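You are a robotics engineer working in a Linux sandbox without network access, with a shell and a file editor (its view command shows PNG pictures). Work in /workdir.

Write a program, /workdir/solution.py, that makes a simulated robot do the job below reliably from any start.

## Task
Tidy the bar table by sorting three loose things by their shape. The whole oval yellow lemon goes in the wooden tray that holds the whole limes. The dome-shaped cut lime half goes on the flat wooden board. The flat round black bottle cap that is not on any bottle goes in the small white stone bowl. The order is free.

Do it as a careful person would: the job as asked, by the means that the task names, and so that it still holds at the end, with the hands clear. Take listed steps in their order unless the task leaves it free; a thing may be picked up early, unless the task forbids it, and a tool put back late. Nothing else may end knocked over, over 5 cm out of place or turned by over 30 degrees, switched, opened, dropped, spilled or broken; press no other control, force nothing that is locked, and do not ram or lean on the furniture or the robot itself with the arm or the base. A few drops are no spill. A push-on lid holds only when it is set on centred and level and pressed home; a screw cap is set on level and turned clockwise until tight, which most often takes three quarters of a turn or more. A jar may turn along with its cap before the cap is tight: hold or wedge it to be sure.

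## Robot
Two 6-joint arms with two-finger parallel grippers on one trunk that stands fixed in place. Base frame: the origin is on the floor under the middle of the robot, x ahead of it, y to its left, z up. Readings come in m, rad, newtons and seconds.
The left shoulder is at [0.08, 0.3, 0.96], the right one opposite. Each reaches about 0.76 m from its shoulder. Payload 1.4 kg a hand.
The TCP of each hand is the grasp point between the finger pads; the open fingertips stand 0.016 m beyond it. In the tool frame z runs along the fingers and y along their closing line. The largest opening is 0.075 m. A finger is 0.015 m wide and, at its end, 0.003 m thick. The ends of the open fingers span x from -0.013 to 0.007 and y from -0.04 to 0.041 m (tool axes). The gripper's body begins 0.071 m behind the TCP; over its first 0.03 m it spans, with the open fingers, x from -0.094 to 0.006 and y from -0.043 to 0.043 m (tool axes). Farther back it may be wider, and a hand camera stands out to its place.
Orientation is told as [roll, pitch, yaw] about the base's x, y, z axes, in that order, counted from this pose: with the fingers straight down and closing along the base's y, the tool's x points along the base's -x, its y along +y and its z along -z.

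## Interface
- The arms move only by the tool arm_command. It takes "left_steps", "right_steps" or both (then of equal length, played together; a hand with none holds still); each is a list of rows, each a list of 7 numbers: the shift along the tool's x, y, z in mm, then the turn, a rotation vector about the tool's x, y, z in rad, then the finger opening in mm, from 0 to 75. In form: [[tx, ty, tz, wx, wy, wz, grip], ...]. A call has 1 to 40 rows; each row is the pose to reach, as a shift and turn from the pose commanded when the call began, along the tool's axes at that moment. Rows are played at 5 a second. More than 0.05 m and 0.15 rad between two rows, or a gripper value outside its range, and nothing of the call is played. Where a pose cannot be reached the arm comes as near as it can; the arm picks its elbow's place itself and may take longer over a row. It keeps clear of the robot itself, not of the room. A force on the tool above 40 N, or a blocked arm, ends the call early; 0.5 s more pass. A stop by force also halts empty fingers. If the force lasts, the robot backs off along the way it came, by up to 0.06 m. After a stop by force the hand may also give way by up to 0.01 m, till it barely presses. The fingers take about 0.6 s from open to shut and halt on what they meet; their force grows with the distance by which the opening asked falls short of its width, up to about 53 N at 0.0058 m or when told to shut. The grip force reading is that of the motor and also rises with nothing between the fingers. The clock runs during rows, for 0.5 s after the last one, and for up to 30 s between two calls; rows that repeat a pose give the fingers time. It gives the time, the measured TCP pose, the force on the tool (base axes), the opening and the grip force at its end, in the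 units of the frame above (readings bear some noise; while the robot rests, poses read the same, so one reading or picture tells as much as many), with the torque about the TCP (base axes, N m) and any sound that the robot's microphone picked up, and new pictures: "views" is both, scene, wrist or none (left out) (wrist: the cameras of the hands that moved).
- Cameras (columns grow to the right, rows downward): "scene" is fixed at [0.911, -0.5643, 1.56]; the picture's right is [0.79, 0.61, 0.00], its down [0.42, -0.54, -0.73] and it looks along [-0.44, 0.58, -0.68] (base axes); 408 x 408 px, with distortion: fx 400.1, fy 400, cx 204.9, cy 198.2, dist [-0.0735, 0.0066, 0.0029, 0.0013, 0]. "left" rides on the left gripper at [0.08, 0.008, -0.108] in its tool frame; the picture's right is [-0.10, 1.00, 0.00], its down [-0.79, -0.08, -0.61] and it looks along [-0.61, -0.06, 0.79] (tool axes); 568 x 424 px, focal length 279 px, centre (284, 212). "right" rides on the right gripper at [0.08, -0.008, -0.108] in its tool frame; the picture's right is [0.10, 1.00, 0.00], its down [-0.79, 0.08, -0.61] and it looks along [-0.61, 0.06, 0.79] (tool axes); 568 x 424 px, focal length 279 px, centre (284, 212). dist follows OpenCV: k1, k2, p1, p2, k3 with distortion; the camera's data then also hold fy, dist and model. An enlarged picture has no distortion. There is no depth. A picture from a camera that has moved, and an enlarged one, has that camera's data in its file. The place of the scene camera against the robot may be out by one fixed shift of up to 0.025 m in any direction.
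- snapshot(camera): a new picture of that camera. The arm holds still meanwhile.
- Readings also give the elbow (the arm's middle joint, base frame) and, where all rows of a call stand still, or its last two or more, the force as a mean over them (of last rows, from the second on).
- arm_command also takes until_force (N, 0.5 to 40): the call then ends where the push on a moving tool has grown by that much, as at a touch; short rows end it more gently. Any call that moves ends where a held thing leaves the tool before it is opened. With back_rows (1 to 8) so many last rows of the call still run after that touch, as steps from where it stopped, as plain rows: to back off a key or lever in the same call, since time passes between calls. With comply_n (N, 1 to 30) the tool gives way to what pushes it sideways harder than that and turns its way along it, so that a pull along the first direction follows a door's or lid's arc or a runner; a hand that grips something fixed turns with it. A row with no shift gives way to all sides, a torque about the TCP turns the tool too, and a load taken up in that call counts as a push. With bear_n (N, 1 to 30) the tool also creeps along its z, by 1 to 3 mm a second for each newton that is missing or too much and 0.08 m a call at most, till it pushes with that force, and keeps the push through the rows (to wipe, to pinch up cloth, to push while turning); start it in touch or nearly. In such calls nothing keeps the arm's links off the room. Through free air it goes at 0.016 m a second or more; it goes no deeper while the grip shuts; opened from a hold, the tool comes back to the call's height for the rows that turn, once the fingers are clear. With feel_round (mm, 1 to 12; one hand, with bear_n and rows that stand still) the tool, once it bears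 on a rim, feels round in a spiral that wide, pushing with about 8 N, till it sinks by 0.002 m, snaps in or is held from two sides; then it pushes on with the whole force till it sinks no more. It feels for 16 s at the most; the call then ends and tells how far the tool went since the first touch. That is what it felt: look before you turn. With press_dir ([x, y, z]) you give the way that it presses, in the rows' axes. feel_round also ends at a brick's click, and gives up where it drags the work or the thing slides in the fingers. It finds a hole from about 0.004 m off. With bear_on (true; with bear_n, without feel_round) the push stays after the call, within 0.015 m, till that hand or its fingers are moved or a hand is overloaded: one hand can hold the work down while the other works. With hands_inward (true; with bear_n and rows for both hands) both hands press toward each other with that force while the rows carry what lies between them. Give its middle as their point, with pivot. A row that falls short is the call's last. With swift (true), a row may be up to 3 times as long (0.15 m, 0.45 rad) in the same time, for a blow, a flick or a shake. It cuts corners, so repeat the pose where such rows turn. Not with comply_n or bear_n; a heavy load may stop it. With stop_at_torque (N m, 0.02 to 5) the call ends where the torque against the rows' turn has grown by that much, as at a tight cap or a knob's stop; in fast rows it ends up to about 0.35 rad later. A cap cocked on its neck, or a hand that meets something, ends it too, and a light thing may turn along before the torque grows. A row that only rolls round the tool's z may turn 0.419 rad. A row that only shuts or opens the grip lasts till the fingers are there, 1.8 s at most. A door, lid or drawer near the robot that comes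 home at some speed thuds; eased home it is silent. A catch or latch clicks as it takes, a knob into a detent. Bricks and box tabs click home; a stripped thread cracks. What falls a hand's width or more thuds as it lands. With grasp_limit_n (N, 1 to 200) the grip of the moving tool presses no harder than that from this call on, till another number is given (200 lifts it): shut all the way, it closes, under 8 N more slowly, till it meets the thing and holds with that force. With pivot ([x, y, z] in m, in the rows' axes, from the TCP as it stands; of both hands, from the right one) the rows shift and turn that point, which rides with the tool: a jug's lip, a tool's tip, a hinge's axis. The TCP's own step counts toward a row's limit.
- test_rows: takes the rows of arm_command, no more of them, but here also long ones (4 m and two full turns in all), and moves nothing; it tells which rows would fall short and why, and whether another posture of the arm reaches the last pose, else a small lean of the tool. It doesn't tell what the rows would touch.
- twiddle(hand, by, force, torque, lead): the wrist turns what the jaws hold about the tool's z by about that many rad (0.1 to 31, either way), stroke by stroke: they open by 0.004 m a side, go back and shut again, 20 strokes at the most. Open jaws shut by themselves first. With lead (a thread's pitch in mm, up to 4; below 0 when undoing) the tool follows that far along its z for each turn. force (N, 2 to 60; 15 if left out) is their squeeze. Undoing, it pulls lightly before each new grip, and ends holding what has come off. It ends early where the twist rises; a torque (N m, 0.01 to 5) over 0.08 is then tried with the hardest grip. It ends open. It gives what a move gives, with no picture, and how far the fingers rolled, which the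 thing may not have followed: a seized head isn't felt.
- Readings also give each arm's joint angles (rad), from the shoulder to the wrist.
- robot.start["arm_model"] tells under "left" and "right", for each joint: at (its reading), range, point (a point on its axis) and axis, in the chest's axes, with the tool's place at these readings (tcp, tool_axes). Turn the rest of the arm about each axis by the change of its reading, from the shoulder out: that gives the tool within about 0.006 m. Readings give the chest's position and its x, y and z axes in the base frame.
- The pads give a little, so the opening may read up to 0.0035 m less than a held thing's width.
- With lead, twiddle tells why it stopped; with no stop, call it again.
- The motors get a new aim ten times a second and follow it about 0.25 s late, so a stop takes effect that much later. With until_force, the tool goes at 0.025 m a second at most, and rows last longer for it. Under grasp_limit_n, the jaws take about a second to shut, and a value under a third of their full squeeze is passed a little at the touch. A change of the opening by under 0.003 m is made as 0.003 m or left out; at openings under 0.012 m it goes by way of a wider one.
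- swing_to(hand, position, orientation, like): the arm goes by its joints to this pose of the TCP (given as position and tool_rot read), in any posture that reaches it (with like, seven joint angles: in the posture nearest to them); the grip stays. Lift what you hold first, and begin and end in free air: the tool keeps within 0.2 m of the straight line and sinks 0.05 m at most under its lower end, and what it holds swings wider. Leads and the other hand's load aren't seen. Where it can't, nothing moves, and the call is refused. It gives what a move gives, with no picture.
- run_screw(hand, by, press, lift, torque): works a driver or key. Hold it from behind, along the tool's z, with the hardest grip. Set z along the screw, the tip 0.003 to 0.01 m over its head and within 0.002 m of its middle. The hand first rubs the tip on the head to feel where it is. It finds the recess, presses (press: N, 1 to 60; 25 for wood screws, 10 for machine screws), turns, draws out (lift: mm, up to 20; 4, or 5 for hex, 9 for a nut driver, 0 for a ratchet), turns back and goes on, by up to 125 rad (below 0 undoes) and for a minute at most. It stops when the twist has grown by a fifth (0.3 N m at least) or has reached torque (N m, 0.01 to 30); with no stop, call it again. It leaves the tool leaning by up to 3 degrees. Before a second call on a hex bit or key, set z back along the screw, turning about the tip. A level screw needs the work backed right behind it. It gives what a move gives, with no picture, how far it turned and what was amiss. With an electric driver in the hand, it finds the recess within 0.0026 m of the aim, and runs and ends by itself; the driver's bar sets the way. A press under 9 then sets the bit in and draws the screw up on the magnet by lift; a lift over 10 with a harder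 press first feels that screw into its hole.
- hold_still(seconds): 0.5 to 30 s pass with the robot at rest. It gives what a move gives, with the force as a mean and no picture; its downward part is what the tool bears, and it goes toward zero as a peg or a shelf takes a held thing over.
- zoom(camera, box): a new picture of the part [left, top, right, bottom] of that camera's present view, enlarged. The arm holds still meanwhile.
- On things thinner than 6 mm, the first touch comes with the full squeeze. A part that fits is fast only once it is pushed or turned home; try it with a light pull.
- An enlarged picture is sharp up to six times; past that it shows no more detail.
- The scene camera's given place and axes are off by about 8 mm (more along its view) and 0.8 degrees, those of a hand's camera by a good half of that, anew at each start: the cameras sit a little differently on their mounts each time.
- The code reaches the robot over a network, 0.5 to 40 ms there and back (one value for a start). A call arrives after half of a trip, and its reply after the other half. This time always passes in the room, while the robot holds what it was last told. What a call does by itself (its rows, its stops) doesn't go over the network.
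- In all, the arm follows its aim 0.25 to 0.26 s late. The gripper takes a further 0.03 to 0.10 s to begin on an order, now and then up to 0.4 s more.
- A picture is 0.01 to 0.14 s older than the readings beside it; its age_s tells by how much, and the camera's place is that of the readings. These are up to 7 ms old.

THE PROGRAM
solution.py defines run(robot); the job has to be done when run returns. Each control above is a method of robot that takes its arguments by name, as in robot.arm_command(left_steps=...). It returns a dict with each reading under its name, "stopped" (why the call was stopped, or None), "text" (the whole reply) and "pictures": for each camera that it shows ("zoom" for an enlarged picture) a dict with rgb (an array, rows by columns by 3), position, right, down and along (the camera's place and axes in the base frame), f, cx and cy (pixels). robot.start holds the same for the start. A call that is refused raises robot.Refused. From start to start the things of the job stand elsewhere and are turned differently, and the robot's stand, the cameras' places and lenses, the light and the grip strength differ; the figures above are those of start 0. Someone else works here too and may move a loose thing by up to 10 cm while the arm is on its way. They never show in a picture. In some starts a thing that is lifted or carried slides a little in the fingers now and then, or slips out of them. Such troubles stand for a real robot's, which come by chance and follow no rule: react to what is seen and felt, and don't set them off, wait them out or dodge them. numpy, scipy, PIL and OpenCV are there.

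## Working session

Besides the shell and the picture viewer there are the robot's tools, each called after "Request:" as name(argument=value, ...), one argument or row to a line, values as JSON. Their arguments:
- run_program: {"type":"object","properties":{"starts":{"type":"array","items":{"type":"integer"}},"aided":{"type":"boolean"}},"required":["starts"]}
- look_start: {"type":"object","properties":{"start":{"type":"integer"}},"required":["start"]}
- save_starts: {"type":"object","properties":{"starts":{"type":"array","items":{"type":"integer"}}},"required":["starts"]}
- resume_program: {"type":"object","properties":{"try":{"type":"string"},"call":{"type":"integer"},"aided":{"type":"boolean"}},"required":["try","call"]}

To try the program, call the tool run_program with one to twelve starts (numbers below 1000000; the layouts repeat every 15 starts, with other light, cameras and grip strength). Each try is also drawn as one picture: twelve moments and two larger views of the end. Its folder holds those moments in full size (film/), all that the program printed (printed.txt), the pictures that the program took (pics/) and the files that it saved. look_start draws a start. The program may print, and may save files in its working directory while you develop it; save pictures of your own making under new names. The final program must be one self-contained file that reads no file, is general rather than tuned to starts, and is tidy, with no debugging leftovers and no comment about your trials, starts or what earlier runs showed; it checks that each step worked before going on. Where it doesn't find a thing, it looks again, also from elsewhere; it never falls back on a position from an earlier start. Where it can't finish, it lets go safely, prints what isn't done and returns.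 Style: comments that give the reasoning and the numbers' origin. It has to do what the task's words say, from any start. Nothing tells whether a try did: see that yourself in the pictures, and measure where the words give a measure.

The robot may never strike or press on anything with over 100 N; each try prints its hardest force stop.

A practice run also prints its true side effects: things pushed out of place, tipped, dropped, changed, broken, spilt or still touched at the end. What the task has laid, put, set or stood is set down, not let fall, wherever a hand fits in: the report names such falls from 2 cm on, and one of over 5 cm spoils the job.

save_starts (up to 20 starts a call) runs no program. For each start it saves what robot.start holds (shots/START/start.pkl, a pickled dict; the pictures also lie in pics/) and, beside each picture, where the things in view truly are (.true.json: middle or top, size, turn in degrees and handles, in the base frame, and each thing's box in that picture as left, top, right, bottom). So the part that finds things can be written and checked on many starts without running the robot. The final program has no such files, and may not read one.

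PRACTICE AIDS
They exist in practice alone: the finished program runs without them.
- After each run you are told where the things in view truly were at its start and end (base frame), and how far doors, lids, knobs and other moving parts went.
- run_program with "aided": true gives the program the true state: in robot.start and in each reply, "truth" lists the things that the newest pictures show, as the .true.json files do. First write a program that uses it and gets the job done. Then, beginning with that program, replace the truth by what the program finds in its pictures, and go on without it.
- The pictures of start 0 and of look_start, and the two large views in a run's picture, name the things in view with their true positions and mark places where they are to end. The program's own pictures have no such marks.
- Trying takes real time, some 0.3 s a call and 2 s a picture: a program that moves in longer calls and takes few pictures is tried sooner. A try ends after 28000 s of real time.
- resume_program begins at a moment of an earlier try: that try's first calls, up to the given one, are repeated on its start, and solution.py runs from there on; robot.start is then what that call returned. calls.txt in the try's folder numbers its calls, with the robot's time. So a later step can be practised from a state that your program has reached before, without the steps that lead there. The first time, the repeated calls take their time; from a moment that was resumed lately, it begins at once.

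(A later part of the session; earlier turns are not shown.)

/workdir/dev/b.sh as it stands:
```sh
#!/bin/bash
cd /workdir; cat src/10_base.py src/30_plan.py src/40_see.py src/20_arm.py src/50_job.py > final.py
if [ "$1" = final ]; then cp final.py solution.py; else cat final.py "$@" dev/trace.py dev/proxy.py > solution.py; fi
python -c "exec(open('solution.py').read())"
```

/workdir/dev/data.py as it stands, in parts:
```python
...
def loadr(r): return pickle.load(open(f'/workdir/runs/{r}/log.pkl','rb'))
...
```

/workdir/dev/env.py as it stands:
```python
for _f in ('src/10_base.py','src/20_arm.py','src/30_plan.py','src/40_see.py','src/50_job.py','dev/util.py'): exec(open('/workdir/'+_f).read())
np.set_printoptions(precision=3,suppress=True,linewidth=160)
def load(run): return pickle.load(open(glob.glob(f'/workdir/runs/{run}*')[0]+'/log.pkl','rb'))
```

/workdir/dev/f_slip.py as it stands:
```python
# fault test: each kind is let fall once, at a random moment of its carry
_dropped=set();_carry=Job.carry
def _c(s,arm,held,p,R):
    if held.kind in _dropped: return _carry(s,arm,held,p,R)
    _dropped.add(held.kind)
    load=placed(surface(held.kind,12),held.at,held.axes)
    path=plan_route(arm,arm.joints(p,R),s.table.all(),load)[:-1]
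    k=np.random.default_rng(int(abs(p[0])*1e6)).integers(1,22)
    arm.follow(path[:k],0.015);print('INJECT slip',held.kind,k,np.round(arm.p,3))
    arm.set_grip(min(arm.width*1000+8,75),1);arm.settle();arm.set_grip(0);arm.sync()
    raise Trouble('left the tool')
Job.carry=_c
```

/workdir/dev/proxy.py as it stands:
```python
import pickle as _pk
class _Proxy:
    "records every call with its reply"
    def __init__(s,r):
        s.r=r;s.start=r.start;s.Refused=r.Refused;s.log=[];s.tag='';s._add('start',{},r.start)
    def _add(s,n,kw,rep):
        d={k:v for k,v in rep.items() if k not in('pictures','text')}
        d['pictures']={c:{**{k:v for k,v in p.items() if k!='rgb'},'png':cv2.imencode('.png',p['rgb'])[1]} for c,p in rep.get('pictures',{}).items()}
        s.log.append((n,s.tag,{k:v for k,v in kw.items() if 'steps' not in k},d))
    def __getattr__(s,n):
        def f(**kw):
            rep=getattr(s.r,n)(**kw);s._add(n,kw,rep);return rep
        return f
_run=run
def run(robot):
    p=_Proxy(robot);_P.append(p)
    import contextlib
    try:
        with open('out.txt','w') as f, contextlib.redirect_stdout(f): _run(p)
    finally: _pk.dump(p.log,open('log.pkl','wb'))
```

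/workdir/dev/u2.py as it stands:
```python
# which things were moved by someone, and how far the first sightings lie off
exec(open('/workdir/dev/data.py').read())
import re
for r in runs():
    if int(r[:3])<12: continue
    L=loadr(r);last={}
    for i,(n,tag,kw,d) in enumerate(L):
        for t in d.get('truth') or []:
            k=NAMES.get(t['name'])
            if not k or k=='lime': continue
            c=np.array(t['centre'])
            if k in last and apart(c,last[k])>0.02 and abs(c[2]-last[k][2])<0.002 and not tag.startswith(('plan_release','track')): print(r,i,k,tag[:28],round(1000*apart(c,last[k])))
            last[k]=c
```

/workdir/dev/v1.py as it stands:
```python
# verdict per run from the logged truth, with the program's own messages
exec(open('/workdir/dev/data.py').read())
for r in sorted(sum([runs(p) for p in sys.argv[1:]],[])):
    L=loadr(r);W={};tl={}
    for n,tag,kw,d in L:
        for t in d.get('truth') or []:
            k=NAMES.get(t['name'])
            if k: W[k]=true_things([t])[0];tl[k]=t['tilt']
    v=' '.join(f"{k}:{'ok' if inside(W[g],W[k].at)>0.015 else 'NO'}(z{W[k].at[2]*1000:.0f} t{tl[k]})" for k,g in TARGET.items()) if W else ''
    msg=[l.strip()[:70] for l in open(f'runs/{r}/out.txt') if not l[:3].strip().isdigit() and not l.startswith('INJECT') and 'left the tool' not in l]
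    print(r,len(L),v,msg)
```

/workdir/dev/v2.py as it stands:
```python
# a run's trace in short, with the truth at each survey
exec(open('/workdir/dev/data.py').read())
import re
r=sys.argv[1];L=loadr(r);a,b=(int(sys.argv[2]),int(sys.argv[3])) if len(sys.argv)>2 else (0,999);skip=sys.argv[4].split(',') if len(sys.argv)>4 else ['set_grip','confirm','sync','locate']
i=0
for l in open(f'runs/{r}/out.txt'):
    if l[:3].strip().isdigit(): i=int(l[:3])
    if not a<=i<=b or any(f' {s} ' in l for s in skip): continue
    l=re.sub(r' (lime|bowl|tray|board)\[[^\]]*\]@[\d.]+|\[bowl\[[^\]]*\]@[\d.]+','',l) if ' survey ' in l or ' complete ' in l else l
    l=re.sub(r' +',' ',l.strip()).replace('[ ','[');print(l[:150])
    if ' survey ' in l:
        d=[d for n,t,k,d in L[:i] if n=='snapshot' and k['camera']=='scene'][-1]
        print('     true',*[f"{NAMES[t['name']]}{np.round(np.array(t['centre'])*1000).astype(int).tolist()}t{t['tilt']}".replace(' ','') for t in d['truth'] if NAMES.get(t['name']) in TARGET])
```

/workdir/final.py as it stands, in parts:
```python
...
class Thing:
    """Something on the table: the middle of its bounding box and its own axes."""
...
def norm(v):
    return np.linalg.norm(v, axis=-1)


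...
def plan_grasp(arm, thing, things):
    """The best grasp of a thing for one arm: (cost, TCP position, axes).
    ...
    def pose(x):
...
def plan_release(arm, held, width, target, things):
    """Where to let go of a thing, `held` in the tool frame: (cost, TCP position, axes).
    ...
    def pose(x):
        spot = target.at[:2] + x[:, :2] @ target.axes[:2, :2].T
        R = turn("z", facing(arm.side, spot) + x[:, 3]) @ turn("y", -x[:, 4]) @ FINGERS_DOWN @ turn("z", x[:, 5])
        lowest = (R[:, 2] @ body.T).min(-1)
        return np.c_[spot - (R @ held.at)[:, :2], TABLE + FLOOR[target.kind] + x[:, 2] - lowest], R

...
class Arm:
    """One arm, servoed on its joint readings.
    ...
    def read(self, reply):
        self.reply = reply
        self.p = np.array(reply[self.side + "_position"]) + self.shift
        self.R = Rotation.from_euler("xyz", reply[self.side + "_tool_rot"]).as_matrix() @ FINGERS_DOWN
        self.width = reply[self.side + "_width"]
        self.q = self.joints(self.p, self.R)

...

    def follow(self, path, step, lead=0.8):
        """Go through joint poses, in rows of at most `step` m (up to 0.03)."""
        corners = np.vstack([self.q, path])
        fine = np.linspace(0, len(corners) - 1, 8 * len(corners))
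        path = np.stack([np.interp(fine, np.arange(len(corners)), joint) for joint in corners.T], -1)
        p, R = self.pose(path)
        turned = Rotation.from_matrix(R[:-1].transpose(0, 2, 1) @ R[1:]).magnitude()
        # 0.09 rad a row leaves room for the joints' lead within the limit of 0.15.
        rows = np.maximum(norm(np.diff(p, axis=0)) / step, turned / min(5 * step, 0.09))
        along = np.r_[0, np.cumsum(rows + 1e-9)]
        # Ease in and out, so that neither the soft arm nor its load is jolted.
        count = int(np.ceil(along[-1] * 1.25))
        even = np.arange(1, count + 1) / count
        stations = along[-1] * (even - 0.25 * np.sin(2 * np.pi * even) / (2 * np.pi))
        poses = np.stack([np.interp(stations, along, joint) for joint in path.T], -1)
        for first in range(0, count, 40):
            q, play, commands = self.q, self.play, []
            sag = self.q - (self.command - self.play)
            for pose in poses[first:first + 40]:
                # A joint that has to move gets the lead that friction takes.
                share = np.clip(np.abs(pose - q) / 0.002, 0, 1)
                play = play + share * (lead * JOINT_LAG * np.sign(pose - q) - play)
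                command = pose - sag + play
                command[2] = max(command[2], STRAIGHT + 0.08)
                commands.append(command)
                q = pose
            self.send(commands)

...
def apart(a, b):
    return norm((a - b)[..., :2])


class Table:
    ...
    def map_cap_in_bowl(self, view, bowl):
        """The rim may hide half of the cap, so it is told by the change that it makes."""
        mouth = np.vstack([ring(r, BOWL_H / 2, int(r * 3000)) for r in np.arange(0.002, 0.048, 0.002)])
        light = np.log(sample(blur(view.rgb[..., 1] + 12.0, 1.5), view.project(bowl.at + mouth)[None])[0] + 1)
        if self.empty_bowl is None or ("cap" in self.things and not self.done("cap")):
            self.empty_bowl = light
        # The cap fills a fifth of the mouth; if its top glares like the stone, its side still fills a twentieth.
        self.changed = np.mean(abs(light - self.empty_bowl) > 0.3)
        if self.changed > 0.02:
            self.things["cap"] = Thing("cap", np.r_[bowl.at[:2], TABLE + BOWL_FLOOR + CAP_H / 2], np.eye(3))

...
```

```bash
cd /workdir && cp -r src dev/src_023 && python - <<'E'
import re
def sub(f,a,b):
    s=open(f).read(); assert s.count(a)==1,(f,a,s.count(a)); open(f,'w').write(s.replace(a,b))
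sub('src/20_arm.py','''            q, play, commands = self.q, self.play, []
            sag = self.q - (self.command - self.play)
''','''            q, play, sag, commands = self.q, self.play, self.sag(), []
''')
sub('src/20_arm.py','''    def follow(self, path, step, lead=0.8):''','''    def sag(self):
        """How far the soft joints hang off their command, play aside."""
        sag = self.q - (self.command - self.play)
        # In free air the hand hangs low, or at most 7 mm aside and 4 mm high. More
        # comes from a touch; making up for that would only press harder.
        off = self.p - self.pose(self.q - sag)[0]
        return sag / max(1.0, norm(off[:2]) / 0.007, off[2] / 0.004)

    def follow(self, path, step, lead=0.8):''')
sub('src/50_job.py','''        self.changed = np.mean(abs(light - self.empty_bowl) > 0.3)
        if self.changed > 0.02:
''','''        if np.mean(abs(light - self.empty_bowl) > 0.3) > 0.02:
''')
E
dev/b.sh; awk 'length>116 {print FILENAME":"FNR": "length}' src/*.py; python -m pyflakes final.py; python -m pycodestyle --version; python -m flake8 --version
```

```text
src/20_arm.py:137: 117
src/40_see.py:186: 117
src/50_job.py:85: 124
src/50_job.py:103: 117
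src/50_job.py:119: 121
src/50_job.py:155: 119
src/50_job.py:162: 119
src/50_job.py:305: 121
python3.13: No module named pyflakes
python3.13: No module named pycodestyle
python3.13: No module named flake8
```

```bash
cd /workdir && dev/b.sh dev/f_slip.py
```

```text
(no output)
```

Request:
run_program(
  starts=[75,76,77,78,79,80],
  aided=true,
)

```text
start 75: the program ran to its end; ended at 218 s after 135 calls; force stops 0; side effects: none; picture: runs/024_start75/film.png
truly, at the start (base frame, m): lemon middle [0.508, -0.197, 0.928], turned 44.0 degrees; wooden fruit tray middle [0.7, -0.18, 0.917], turned 0.0 degrees; lime half middle [0.505, -0.003, 0.913], turned 86.0 degrees; wooden board middle [0.672, 0.275, 0.911], turned 101.0 degrees; whiskey cap middle [0.59, 0.005, 0.907], turned -70.0 degrees; white mortar middle [0.72, 0.0, 0.925], turned -90.0 degrees; lime middle [0.629, -0.213, 0.929], turned -82.0 degrees; lime middle [0.631, -0.138, 0.929], turned -92.0 degrees; lime middle [0.699, -0.215, 0.929], turned -82.0 degrees; lime middle [0.701, -0.14, 0.929], turned -92.0 degrees; tongs middle [0.795, -0.415, 0.915], turned -86.0 degrees
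truly, at the end (base frame, m):

start 76: the program ran to its end; ended at 339 s after 202 calls; force stops 0; side effects: none; picture: runs/024_start76/film.png
truly, at the start (base frame, m): lemon middle [0.457, -0.045, 0.928], turned 139.0 degrees; wooden fruit tray middle [0.65, -0.13, 0.917], turned 0.0 degrees; lime half middle [0.441, 0.18, 0.913], turned 30.0 degrees; wooden board middle [0.639, 0.313, 0.911], turned 96.0 degrees; whiskey cap middle [0.54, 0.055, 0.907], turned -70.0 degrees; white mortar middle [0.67, 0.05, 0.925], turned -90.0 degrees; lime middle [0.579, -0.163, 0.929], turned -82.0 degrees; lime middle [0.581, -0.088, 0.929], turned -92.0 degrees; lime middle [0.649, -0.165, 0.929], turned -82.0 degrees; lime middle [0.651, -0.09, 0.929], turned -92.0 degrees; tongs middle [0.745, -0.365, 0.915], turned -86.0 degrees
truly, at the end (base frame, m):

start 77: the program ran to its end; ended at 315 s after 198 calls; force stops 0; side effects: none; picture: runs/024_start77/film.png
truly, at the start (base frame, m): lemon middle [0.496, -0.067, 0.928], turned 3.0 degrees; wooden fruit tray middle [0.574, -0.225, 0.917], turned -165.0 degrees; lime half middle [0.494, 0.131, 0.913], turned -44.0 degrees; wooden board middle [0.71, 0.2, 0.911], turned 0.0 degrees; whiskey cap middle [0.59, 0.005, 0.907], turned -70.0 degrees; white mortar middle [0.735, 0.011, 0.925], turned -164.0 degrees; lime middle [0.583, -0.264, 0.929], turned 103.0 degrees; lime middle [0.566, -0.191, 0.929], turned 113.0 degrees; lime middle [0.651, -0.248, 0.929], turned 103.0 degrees; lime middle [0.634, -0.175, 0.929], turned 113.0 degrees
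truly, at the end (base frame, m): lemon middle [0.508, -0.24, 0.933], turned -1.0 degrees; wooden fruit tray middle [0.574, -0.225, 0.917], turned -165.0 degrees; lime half middle [0.662, 0.193, 0.937], turned -33.0 degrees; wooden board middle [0.71, 0.2, 0.911], turned 0.0 degrees; whiskey cap middle [0.723, 0.009, 0.919], turned -68.0 degrees; white mortar middle [0.734, 0.011, 0.925], turned -164.0 degrees

start 78: the program ran to its end; ended at 264 s after 173 calls; force stops 0; side effects: none; picture: runs/024_start78/film.png
truly, at the start (base frame, m): lemon middle [0.464, -0.132, 0.928], turned 123.0 degrees; wooden fruit tray middle [0.65, -0.13, 0.917], turned 0.0 degrees; lime half middle [0.456, 0.045, 0.913], turned 130.0 degrees; wooden board middle [0.557, 0.357, 0.911], turned -99.0 degrees; whiskey cap middle [0.54, 0.055, 0.907], turned -70.0 degrees; white mortar middle [0.692, 0.04, 0.925], turned 100.0 degrees; lime middle [0.579, -0.163, 0.929], turned -82.0 degrees; lime middle [0.581, -0.088, 0.929], turned -92.0 degrees; lime middle [0.649, -0.165, 0.929], turned -82.0 degrees; lime middle [0.651, -0.09, 0.929], turned -92.0 degrees; tongs middle [0.745, -0.365, 0.915], turned -86.0 degrees
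truly, at the end (base frame, m): lemon middle [0.733, -0.136, 0.934], turned 71.0 degrees; wooden fruit tray middle [0.65, -0.13, 0.917], turned 0.0 degrees; lime half middle [0.533, 0.262, 0.935], turned 155.0 degrees; wooden board middle [0.557, 0.357, 0.911], turned -99.0 degrees; whiskey cap middle [0.736, 0.061, 0.919], turned -84.0 degrees; white mortar middle [0.751, 0.057, 0.925], turned 98.0 degrees

start 79: the program ran to its end; ended at 247 s after 146 calls; force stops 0; side effects: none; picture: runs/024_start79/film.png
truly, at the start (base frame, m): lemon middle [0.512, -0.165, 0.928], turned 66.0 degrees; wooden fruit tray middle [0.7, -0.18, 0.917], turned 0.0 degrees; lime half middle [0.495, 0.114, 0.913], turned -156.0 degrees; wooden board middle [0.71, 0.2, 0.911], turned 0.0 degrees; whiskey cap middle [0.59, 0.005, 0.907], turned -70.0 degrees; white mortar middle [0.746, 0.003, 0.925], turned 180.0 degrees; lime middle [0.629, -0.213, 0.929], turned -82.0 degrees; lime middle [0.631, -0.138, 0.929], turned -92.0 degrees; lime middle [0.699, -0.215, 0.929], turned -82.0 degrees; lime middle [0.701, -0.14, 0.929], turned -92.0 degrees; tongs middle [0.795, -0.415, 0.915], turned -86.0 degrees
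truly, at the end (base frame, m):

start 80: the program ran to its end; ended at 312 s after 193 calls; force stops 0; side effects: none; picture: runs/024_start80/film.png
truly, at the start (base frame, m): lemon middle [0.463, -0.055, 0.928], turned 99.0 degrees; wooden fruit tray middle [0.556, -0.291, 0.917], turned -9.0 degrees; lime half middle [0.455, 0.092, 0.913], turned 111.0 degrees; wooden board middle [0.654, 0.228, 0.911], turned 95.0 degrees; whiskey cap middle [0.54, -0.045, 0.907], turned -70.0 degrees; white mortar middle [0.702, -0.033, 0.925], turned -174.0 degrees; lime middle [0.481, -0.312, 0.929], turned -91.0 degrees; lime middle [0.495, -0.239, 0.929], turned -101.0 degrees; lime middle [0.55, -0.325, 0.929], turned -91.0 degrees; lime middle [0.563, -0.252, 0.929], turned -101.0 degrees
truly, at the end (base frame, m): lemon middle [0.613, -0.296, 0.934], turned 8.0 degrees; wooden fruit tray middle [0.556, -0.291, 0.917], turned -9.0 degrees; lime half middle [0.631, 0.294, 0.935], turned 146.0 degrees; wooden board middle [0.654, 0.228, 0.911], turned 95.0 degrees; whiskey cap middle [0.711, -0.024, 0.919], turned -61.0 degrees; white mortar middle [0.704, -0.032, 0.925], turned -173.0 degrees; lime middle [0.481, -0.312, 0.929], turned -91.0 degrees
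```

```bash
cd /workdir && python dev/v1.py '024*'; grep -h INJECT runs/024_*/out.txt
```

```text
024_start75 136 lemon:ok(z934 t103) half:NO(z916 t34) cap:NO(z985 t21) ['All three things are sorted.']
024_start76 203 lemon:ok(z933 t68) half:ok(z935 t0) cap:ok(z919 t180) ["half: the hand's camera doesn't see it", 'cap: lost from sight on the approach', 'All three things are sorted.']
024_start77 199 lemon:ok(z933 t68) half:ok(z937 t35) cap:ok(z919 t0) ['All three things are sorted.']
024_start78 174 lemon:ok(z934 t0) half:ok(z935 t0) cap:ok(z919 t0) ['All three things are sorted.']
024_start79 147 lemon:ok(z939 t46) half:ok(z935 t0) cap:ok(z919 t180) ['All three things are sorted.']
024_start80 194 lemon:ok(z934 t85) half:ok(z935 t0) cap:ok(z919 t180) ['All three things are sorted.']
INJECT slip lemon 21 [ 0.735 -0.185  1.01 ]
INJECT slip half 12 [0.622 0.139 0.975]
INJECT slip cap 18 [0.685 0.01  1.001]
INJECT slip lemon 3 [ 0.459 -0.059  0.98 ]
INJECT slip half 18 [0.574 0.263 0.971]
INJECT slip cap 3 [0.532 0.045 0.976]
INJECT slip lemon 8 [ 0.517 -0.121  0.982]
INJECT slip half 7 [0.545 0.143 0.966]
INJECT slip cap 1 [0.594 0.008 0.939]
INJECT slip lemon 1 [ 0.469 -0.15   0.966]
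INJECT slip half 21 [0.535 0.244 0.97 ]
INJECT slip cap 5 [0.574 0.027 0.974]
INJECT slip lemon 9 [ 0.604 -0.158  1.01 ]
INJECT slip half 13 [0.576 0.156 0.975]
INJECT slip cap 15 [0.662 0.005 0.993]
INJECT slip lemon 17 [ 0.566 -0.209  1.008]
INJECT slip half 3 [0.474 0.115 0.953]
INJECT slip cap 5 [ 0.569 -0.029  0.961]
```

View /workdir/runs/024_start76/film.png

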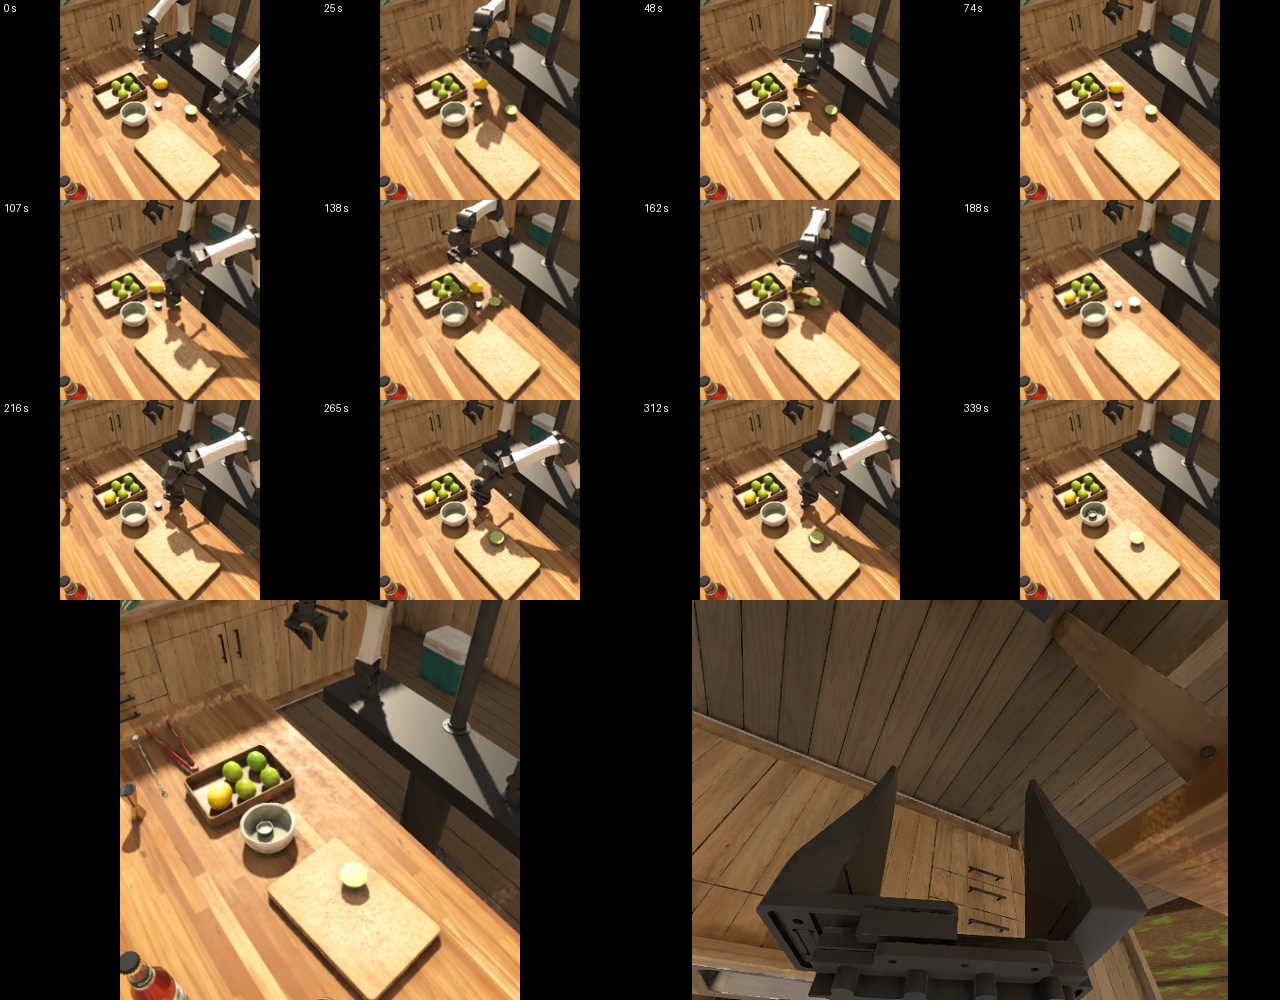

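View /workdir/runs/024_start75/film.png

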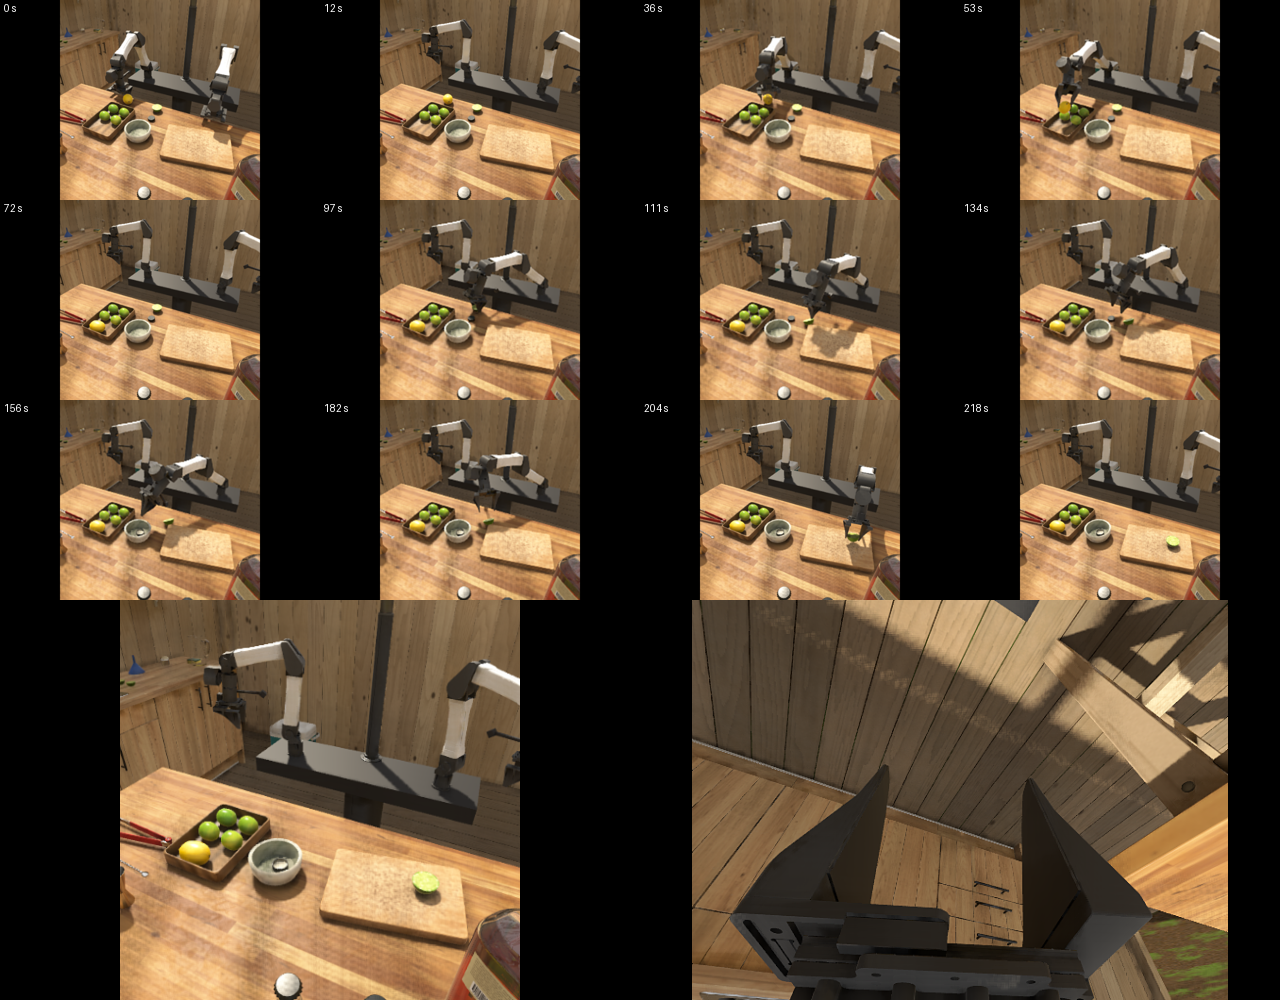

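```bash
cd /workdir && python dev/v2.py 024_start75 40 140 | cut -c1-200; python - <<'E'
exec(open('/workdir/dev/data.py').read())
L=loadr('024_start75')
print([(i,l[0],len(l[3].get('truth') or [])) for i,l in enumerate(L) if l[0] in('snapshot','zoom')])
E
```

```text
lemon: left the tool
50 survey lift 0.019 changed 0.000 half[532 5 913]@0.93 lemon[802 -189 934]@0.89 cap[615 12 907]@0.73]
     true lemon[786,-191,934]t103 half[505,-3,913]t0 cap[590,5,907]t0
50 plan_grasp left half 0.00 [529 7 922] tilt 26
50 plan_release left 0.15 [672 340 944] thing [677 340 936] tilt 36 gap 0
50 plan_grasp left half 0.00 [529 7 922] tilt 26
53 sight half[529 -6 915]@0.99 off [-3 -12 2] up [-3. 2.] p [508 21 978] shift [24 7 -6]
54 plan_grasp left half 0.00 [529 7 922] tilt 26
57 sight half[532 4 912]@1.02 off [0 -1 -1] up [-2. 3.] p [506 24 976] shift [27 18 -8]
61 sight half[532 7 912]@0.98 off [0 2 -1] up [-2. 2.] p [519 15 941] shift [28 20 -7]
64 sight half[533 7 913]@0.95 off [1 2 0] up [-2. 2.] p [529 8 922] shift [28 18 -7]
66 pick half[1 0 10]@0.00 w 0.0536
67 track False board[705 278 911]@0.90
67 plan_release left 0.17 [673 339 944] thing [678 340 936] tilt 35 gap 0
INJECT slip half 12 [0.622 0.139 0.975]
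half: left the tool
80 survey lift 0.019 changed 0.000 lemon[802 -189 934]@0.89 cap[616 12 907]@0.74 half[612 109 913]@0.70]
     true lemon[786,-191,934]t103 half[585,104,916]t34 cap[590,5,907]t0
80 plan_grasp left cap 0.02 [609 16 919] tilt 40
80 plan_release left 0.41 [720 7 954] thing [732 4 947] tilt 66 gap 23
80 plan_grasp left cap 0.02 [609 16 919] tilt 40
83 sight cap[622 9 910]@0.93 off [6 -3 3] up [-3. 1.] p [577 33 966] shift [27 16 -6]
87 sight cap[612 17 908]@0.91 off [-3 5 1] up [-2. 1.] p [593 26 938] shift [20 19 -9]
90 sight cap[615 14 907]@0.87 off [0 2 0] up [-2. 1.] p [608 15 920] shift [24 13 -10]
92 pick cap[5 0 11]@0.00 w 0.0372
93 track False bowl[745 5 924]@0.89
93 plan_release left 0.38 [719 10 954] thing [726 7 945] tilt 66 gap 21
INJECT slip cap 18 [0.685 0.01 1.001]
cap: left the tool
106 survey lift 0.019 changed 0.000 lemon[802 -189 934]@0.89 half[612 110 913]@0.70 cap[745 5 917]@0.00]
     true
106 plan_grasp left half 0.16 [605 103 919] tilt 46
106 plan_release left 0.35 [671 338 945] thing [679 340 937] tilt 36 gap 1
106 plan_grasp left half 0.16 [605 103 919] tilt 46
109 sight half[608 107 909]@0.91 off [-4 -3 -4] up [-21. -23.] p [571 78 964] shift [24 11 -10]
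113 sight half[614 115 912]@0.75 off [3 6 -1] up [-22. -25.] p [587 94 933] shift [27 14 -6]
116 sight half[611 112 914]@0.72 off [0 2 1] up [-21. -25.] p [602 102 918] shift [24 8 -5]
119 sight half[611 110 914]@0.70 off [0 0 1] up [-22. -24.] p [604 100 918] shift [24 6 -6]
121 pick half[-2 0 11]@0.00 w 0.0536
122 track False board[706 279 911]@0.83
122 plan_release left 0.35 [669 340 945] thing [678 341 937] tilt 35 gap 1
125 track False board[706 279 911]@0.83
136 survey lift 0.019 changed 0.000 half[684 338 935]@0.95 lemon[802 -189 934]@0.89 cap[745 5 917]@0.00]
     true
All three things are sorted.
[(7, 'snapshot', 6), (8, 'zoom', 6), (9, 'zoom', 6), (10, 'zoom', 6), (13, 'snapshot', 12), (14, 'zoom', 12), (17, 'snapshot', 12), (18, 'zoom', 12), (21, 'snapshot', 12), (24, 'snapshot', 13), (27, 'snapshot', 13), (30, 'snapshot', 13), (33, 'snapshot', 13), (36, 'snapshot', 13), (46, 'snapshot', 6), (47, 'zoom', 6), (48, 'zoom', 6), (49, 'zoom', 6), (52, 'snapshot', 10), (53, 'zoom', 10), (56, 'snapshot', 10), (57, 'zoom', 10), (60, 'snapshot', 10), (63, 'snapshot', 10), (66, 'snapshot', 10), (76, 'snapshot', 6), (77, 'zoom', 6), (78, 'zoom', 6), (79, 'zoom', 6), (82, 'snapshot', 10), (83, 'zoom', 10), (86, 'snapshot', 10), (89, 'snapshot', 11), (92, 'snapshot', 11), (102, 'snapshot', 0), (103, 'zoom', 0), (104, 'zoom', 0), (105, 'zoom', 0), (108, 'snapshot', 0), (109, 'zoom', 0), (112, 'snapshot', 0), (115, 'snapshot', 0), (118, 'snapshot', 0), (121, 'snapshot', 0), (124, 'snapshot', 0), (132, 'snapshot', 0), (133, 'zoom', 0), (134, 'zoom', 0), (135, 'zoom', 0)]
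```

```bash
cd /workdir && cat dev/env.py dev/fake.py | head -60; cat > dev/w2.py <<'E'
exec(open('/workdir/dev/data.py').read())
class R_: start=pickle.load(open('/workdir/shots/0/start.pkl','rb'))
arms=[Arm(R_,s) for s in('left','right')]
cap=Thing('cap',np.array([0.56,0.0,0.907]),np.eye(3))
for y in (0,0.05,-0.1):
  for x in (0.74,0.76,0.77,0.78,0.79,0.80,0.82):
    bowl=Thing('bowl',np.array([x,y,0.9245]),np.eye(3))
    arm=arms[0 if y>0 else 1]
    c,p,R=plan_grasp(arm,cap,[bowl])
    held=Thing('cap',(cap.at-p)@R,R.T@cap.axes)
    c2,p,R=plan_release(arm,held,0.037,bowl,[bowl])
    print(x,y,round(np.hypot(x-.08,abs(y)-.3),3),round(c2,2),'fall',round(1000*((p+R@held.at)[2]-0.917)),'tilt',round(np.degrees(np.arccos(-R[2,2]))),'off',round(1000*apart(p+R@held.at,bowl.at)))
E
OMP_NUM_THREADS=1 python dev/w2.py; python dev/u2.py 2>&1 | tail -40
```

```text
for _f in ('src/10_base.py','src/20_arm.py','src/30_plan.py','src/40_see.py','src/50_job.py','dev/util.py'): exec(open('/workdir/'+_f).read())
np.set_printoptions(precision=3,suppress=True,linewidth=160)
def load(run): return pickle.load(open(glob.glob(f'/workdir/runs/{run}*')[0]+'/log.pkl','rb'))
# survey offline: zooms are emulated from the recorded tiles
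exec(open('/workdir/dev/data.py').read())
class Fake:
    def __init__(s,L,tag):
        s.p=pic([d for n,t,kw,d in L if n=='snapshot' and t==tag][0]);s.T=[pic(d) for n,t,kw,d in L if n=='zoom' and t==tag];s.n=0
    def snapshot(s,camera): return {'pictures':{'scene':s.p}}
    def zoom(s,camera,box):
        s.n+=1;k=408/(box[2]-box[0]);p={x:s.p[x] for x in('position','right','down','along')}
        p.update(f=s.p['f']*k,cx=(s.p['cx']-box[0])*k,cy=(s.p['cy']-box[1])*k)
        u,v=np.meshgrid((np.arange(408)+.5-p['cx'])/p['f'],(np.arange(408)+.5-p['cy'])/p['f']);acc=0;w=0
        for t in s.T:
            U,V=(u*t['f']+t['cx']-.5).astype('f'),(v*t['f']+t['cy']-.5).astype('f');m=np.clip(np.minimum(np.minimum(U,407-U),np.minimum(V,407-V)),1e-3,30)[...,None]
            acc=acc+m*cv2.remap(t['rgb'],U,V,cv2.INTER_CUBIC,borderMode=cv2.BORDER_REPLICATE);w=w+m
        p['rgb']=(acc/w).astype(np.uint8);return {'pictures':{'zoom':p}}
C={r:(R,t) for r,R,t in pickle.load(open('dev/cams.pkl','rb'))}
0.74 0 0.725 0.45 fall 33 tilt 66 off 21
0.76 0 0.743 0.55 fall 36 tilt 68 off 28
0.77 0 0.752 0.67 fall 48 tilt 73 off 23
0.78 0 0.762 0.72 fall 47 tilt 74 off 29
0.79 0 0.771 0.79 fall 51 tilt 77 off 29
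0.8 0 0.78 1.05 fall 26 tilt 77 off 29
0.82 0 0.798 1.47 fall 15 tilt 77 off 31
0.74 0.05 0.706 0.37 fall 27 tilt 64 off 7
0.76 0.05 0.724 0.44 fall 33 tilt 66 off 21
0.77 0.05 0.734 0.48 fall 34 tilt 67 off 22
0.78 0.05 0.743 0.59 fall 43 tilt 71 off 23
0.79 0.05 0.753 0.65 fall 44 tilt 72 off 27
0.8 0.05 0.762 0.73 fall 48 tilt 74 off 29
0.82 0.05 0.781 1.12 fall 29 tilt 76 off 30
0.74 -0.1 0.69 0.31 fall 21 tilt 62 off 10
0.76 -0.1 0.709 0.4 fall 30 tilt 65 off 10
0.77 -0.1 0.718 0.42 fall 30 tilt 66 off 14
0.78 -0.1 0.728 0.46 fall 34 tilt 67 off 22
0.79 -0.1 0.738 0.54 fall 39 tilt 68 off 24
0.8 -0.1 0.747 0.61 fall 41 tilt 69 off 30
0.82 -0.1 0.767 0.8 fall 53 tilt 76 off 30
013_start17 51 half plan_grasp left half[517 133 79
013_start19 44 half plan_grasp left half[485 112 95
014_start32 47 half plan_grasp left half[491 113 84
015_start30 49 board plan_grasp left half[514   2 52
015_start31 40 half plan_grasp right half[430 18 65
015_start35 45 half sight left half[446  80 913] 61
015_start37 72 half plan_grasp left cap[594  19  52
015_start44 79 half plan_grasp left cap[521  65  62
019_start31 47 half plan_grasp left half[430 184 66
020_start46 45 half plan_grasp left half[454 178 59
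020_start54 46 half plan_grasp left half[495  89 52
021_start54 37 cap set_grip right 47
022_start54 31 cap set_grip right 52
022_start57 97 bowl set_grip right 86
022_start58 44 half plan_grasp left half[419 150 61
022_start58 64 half set_grip left 31
022_start60 66 half set_grip left 22
022_start61 42 half plan_grasp left half[435 167 64
023_start70 45 board plan_grasp left half[ 408 -1 58
023_start72 42 board plan_grasp left half[395 -68 100
023_start73 43 half plan_grasp left half[414 159 57
023_start74 53 half plan_grasp left half[456  96 60
023_start74 54 half sight left half[456  96 913] 38
024_start76 45 half plan_grasp left half[422 169 90
024_start78 102 bowl set_grip left 61
024_start79 76 half plan_grasp left cap[591   9  64
```

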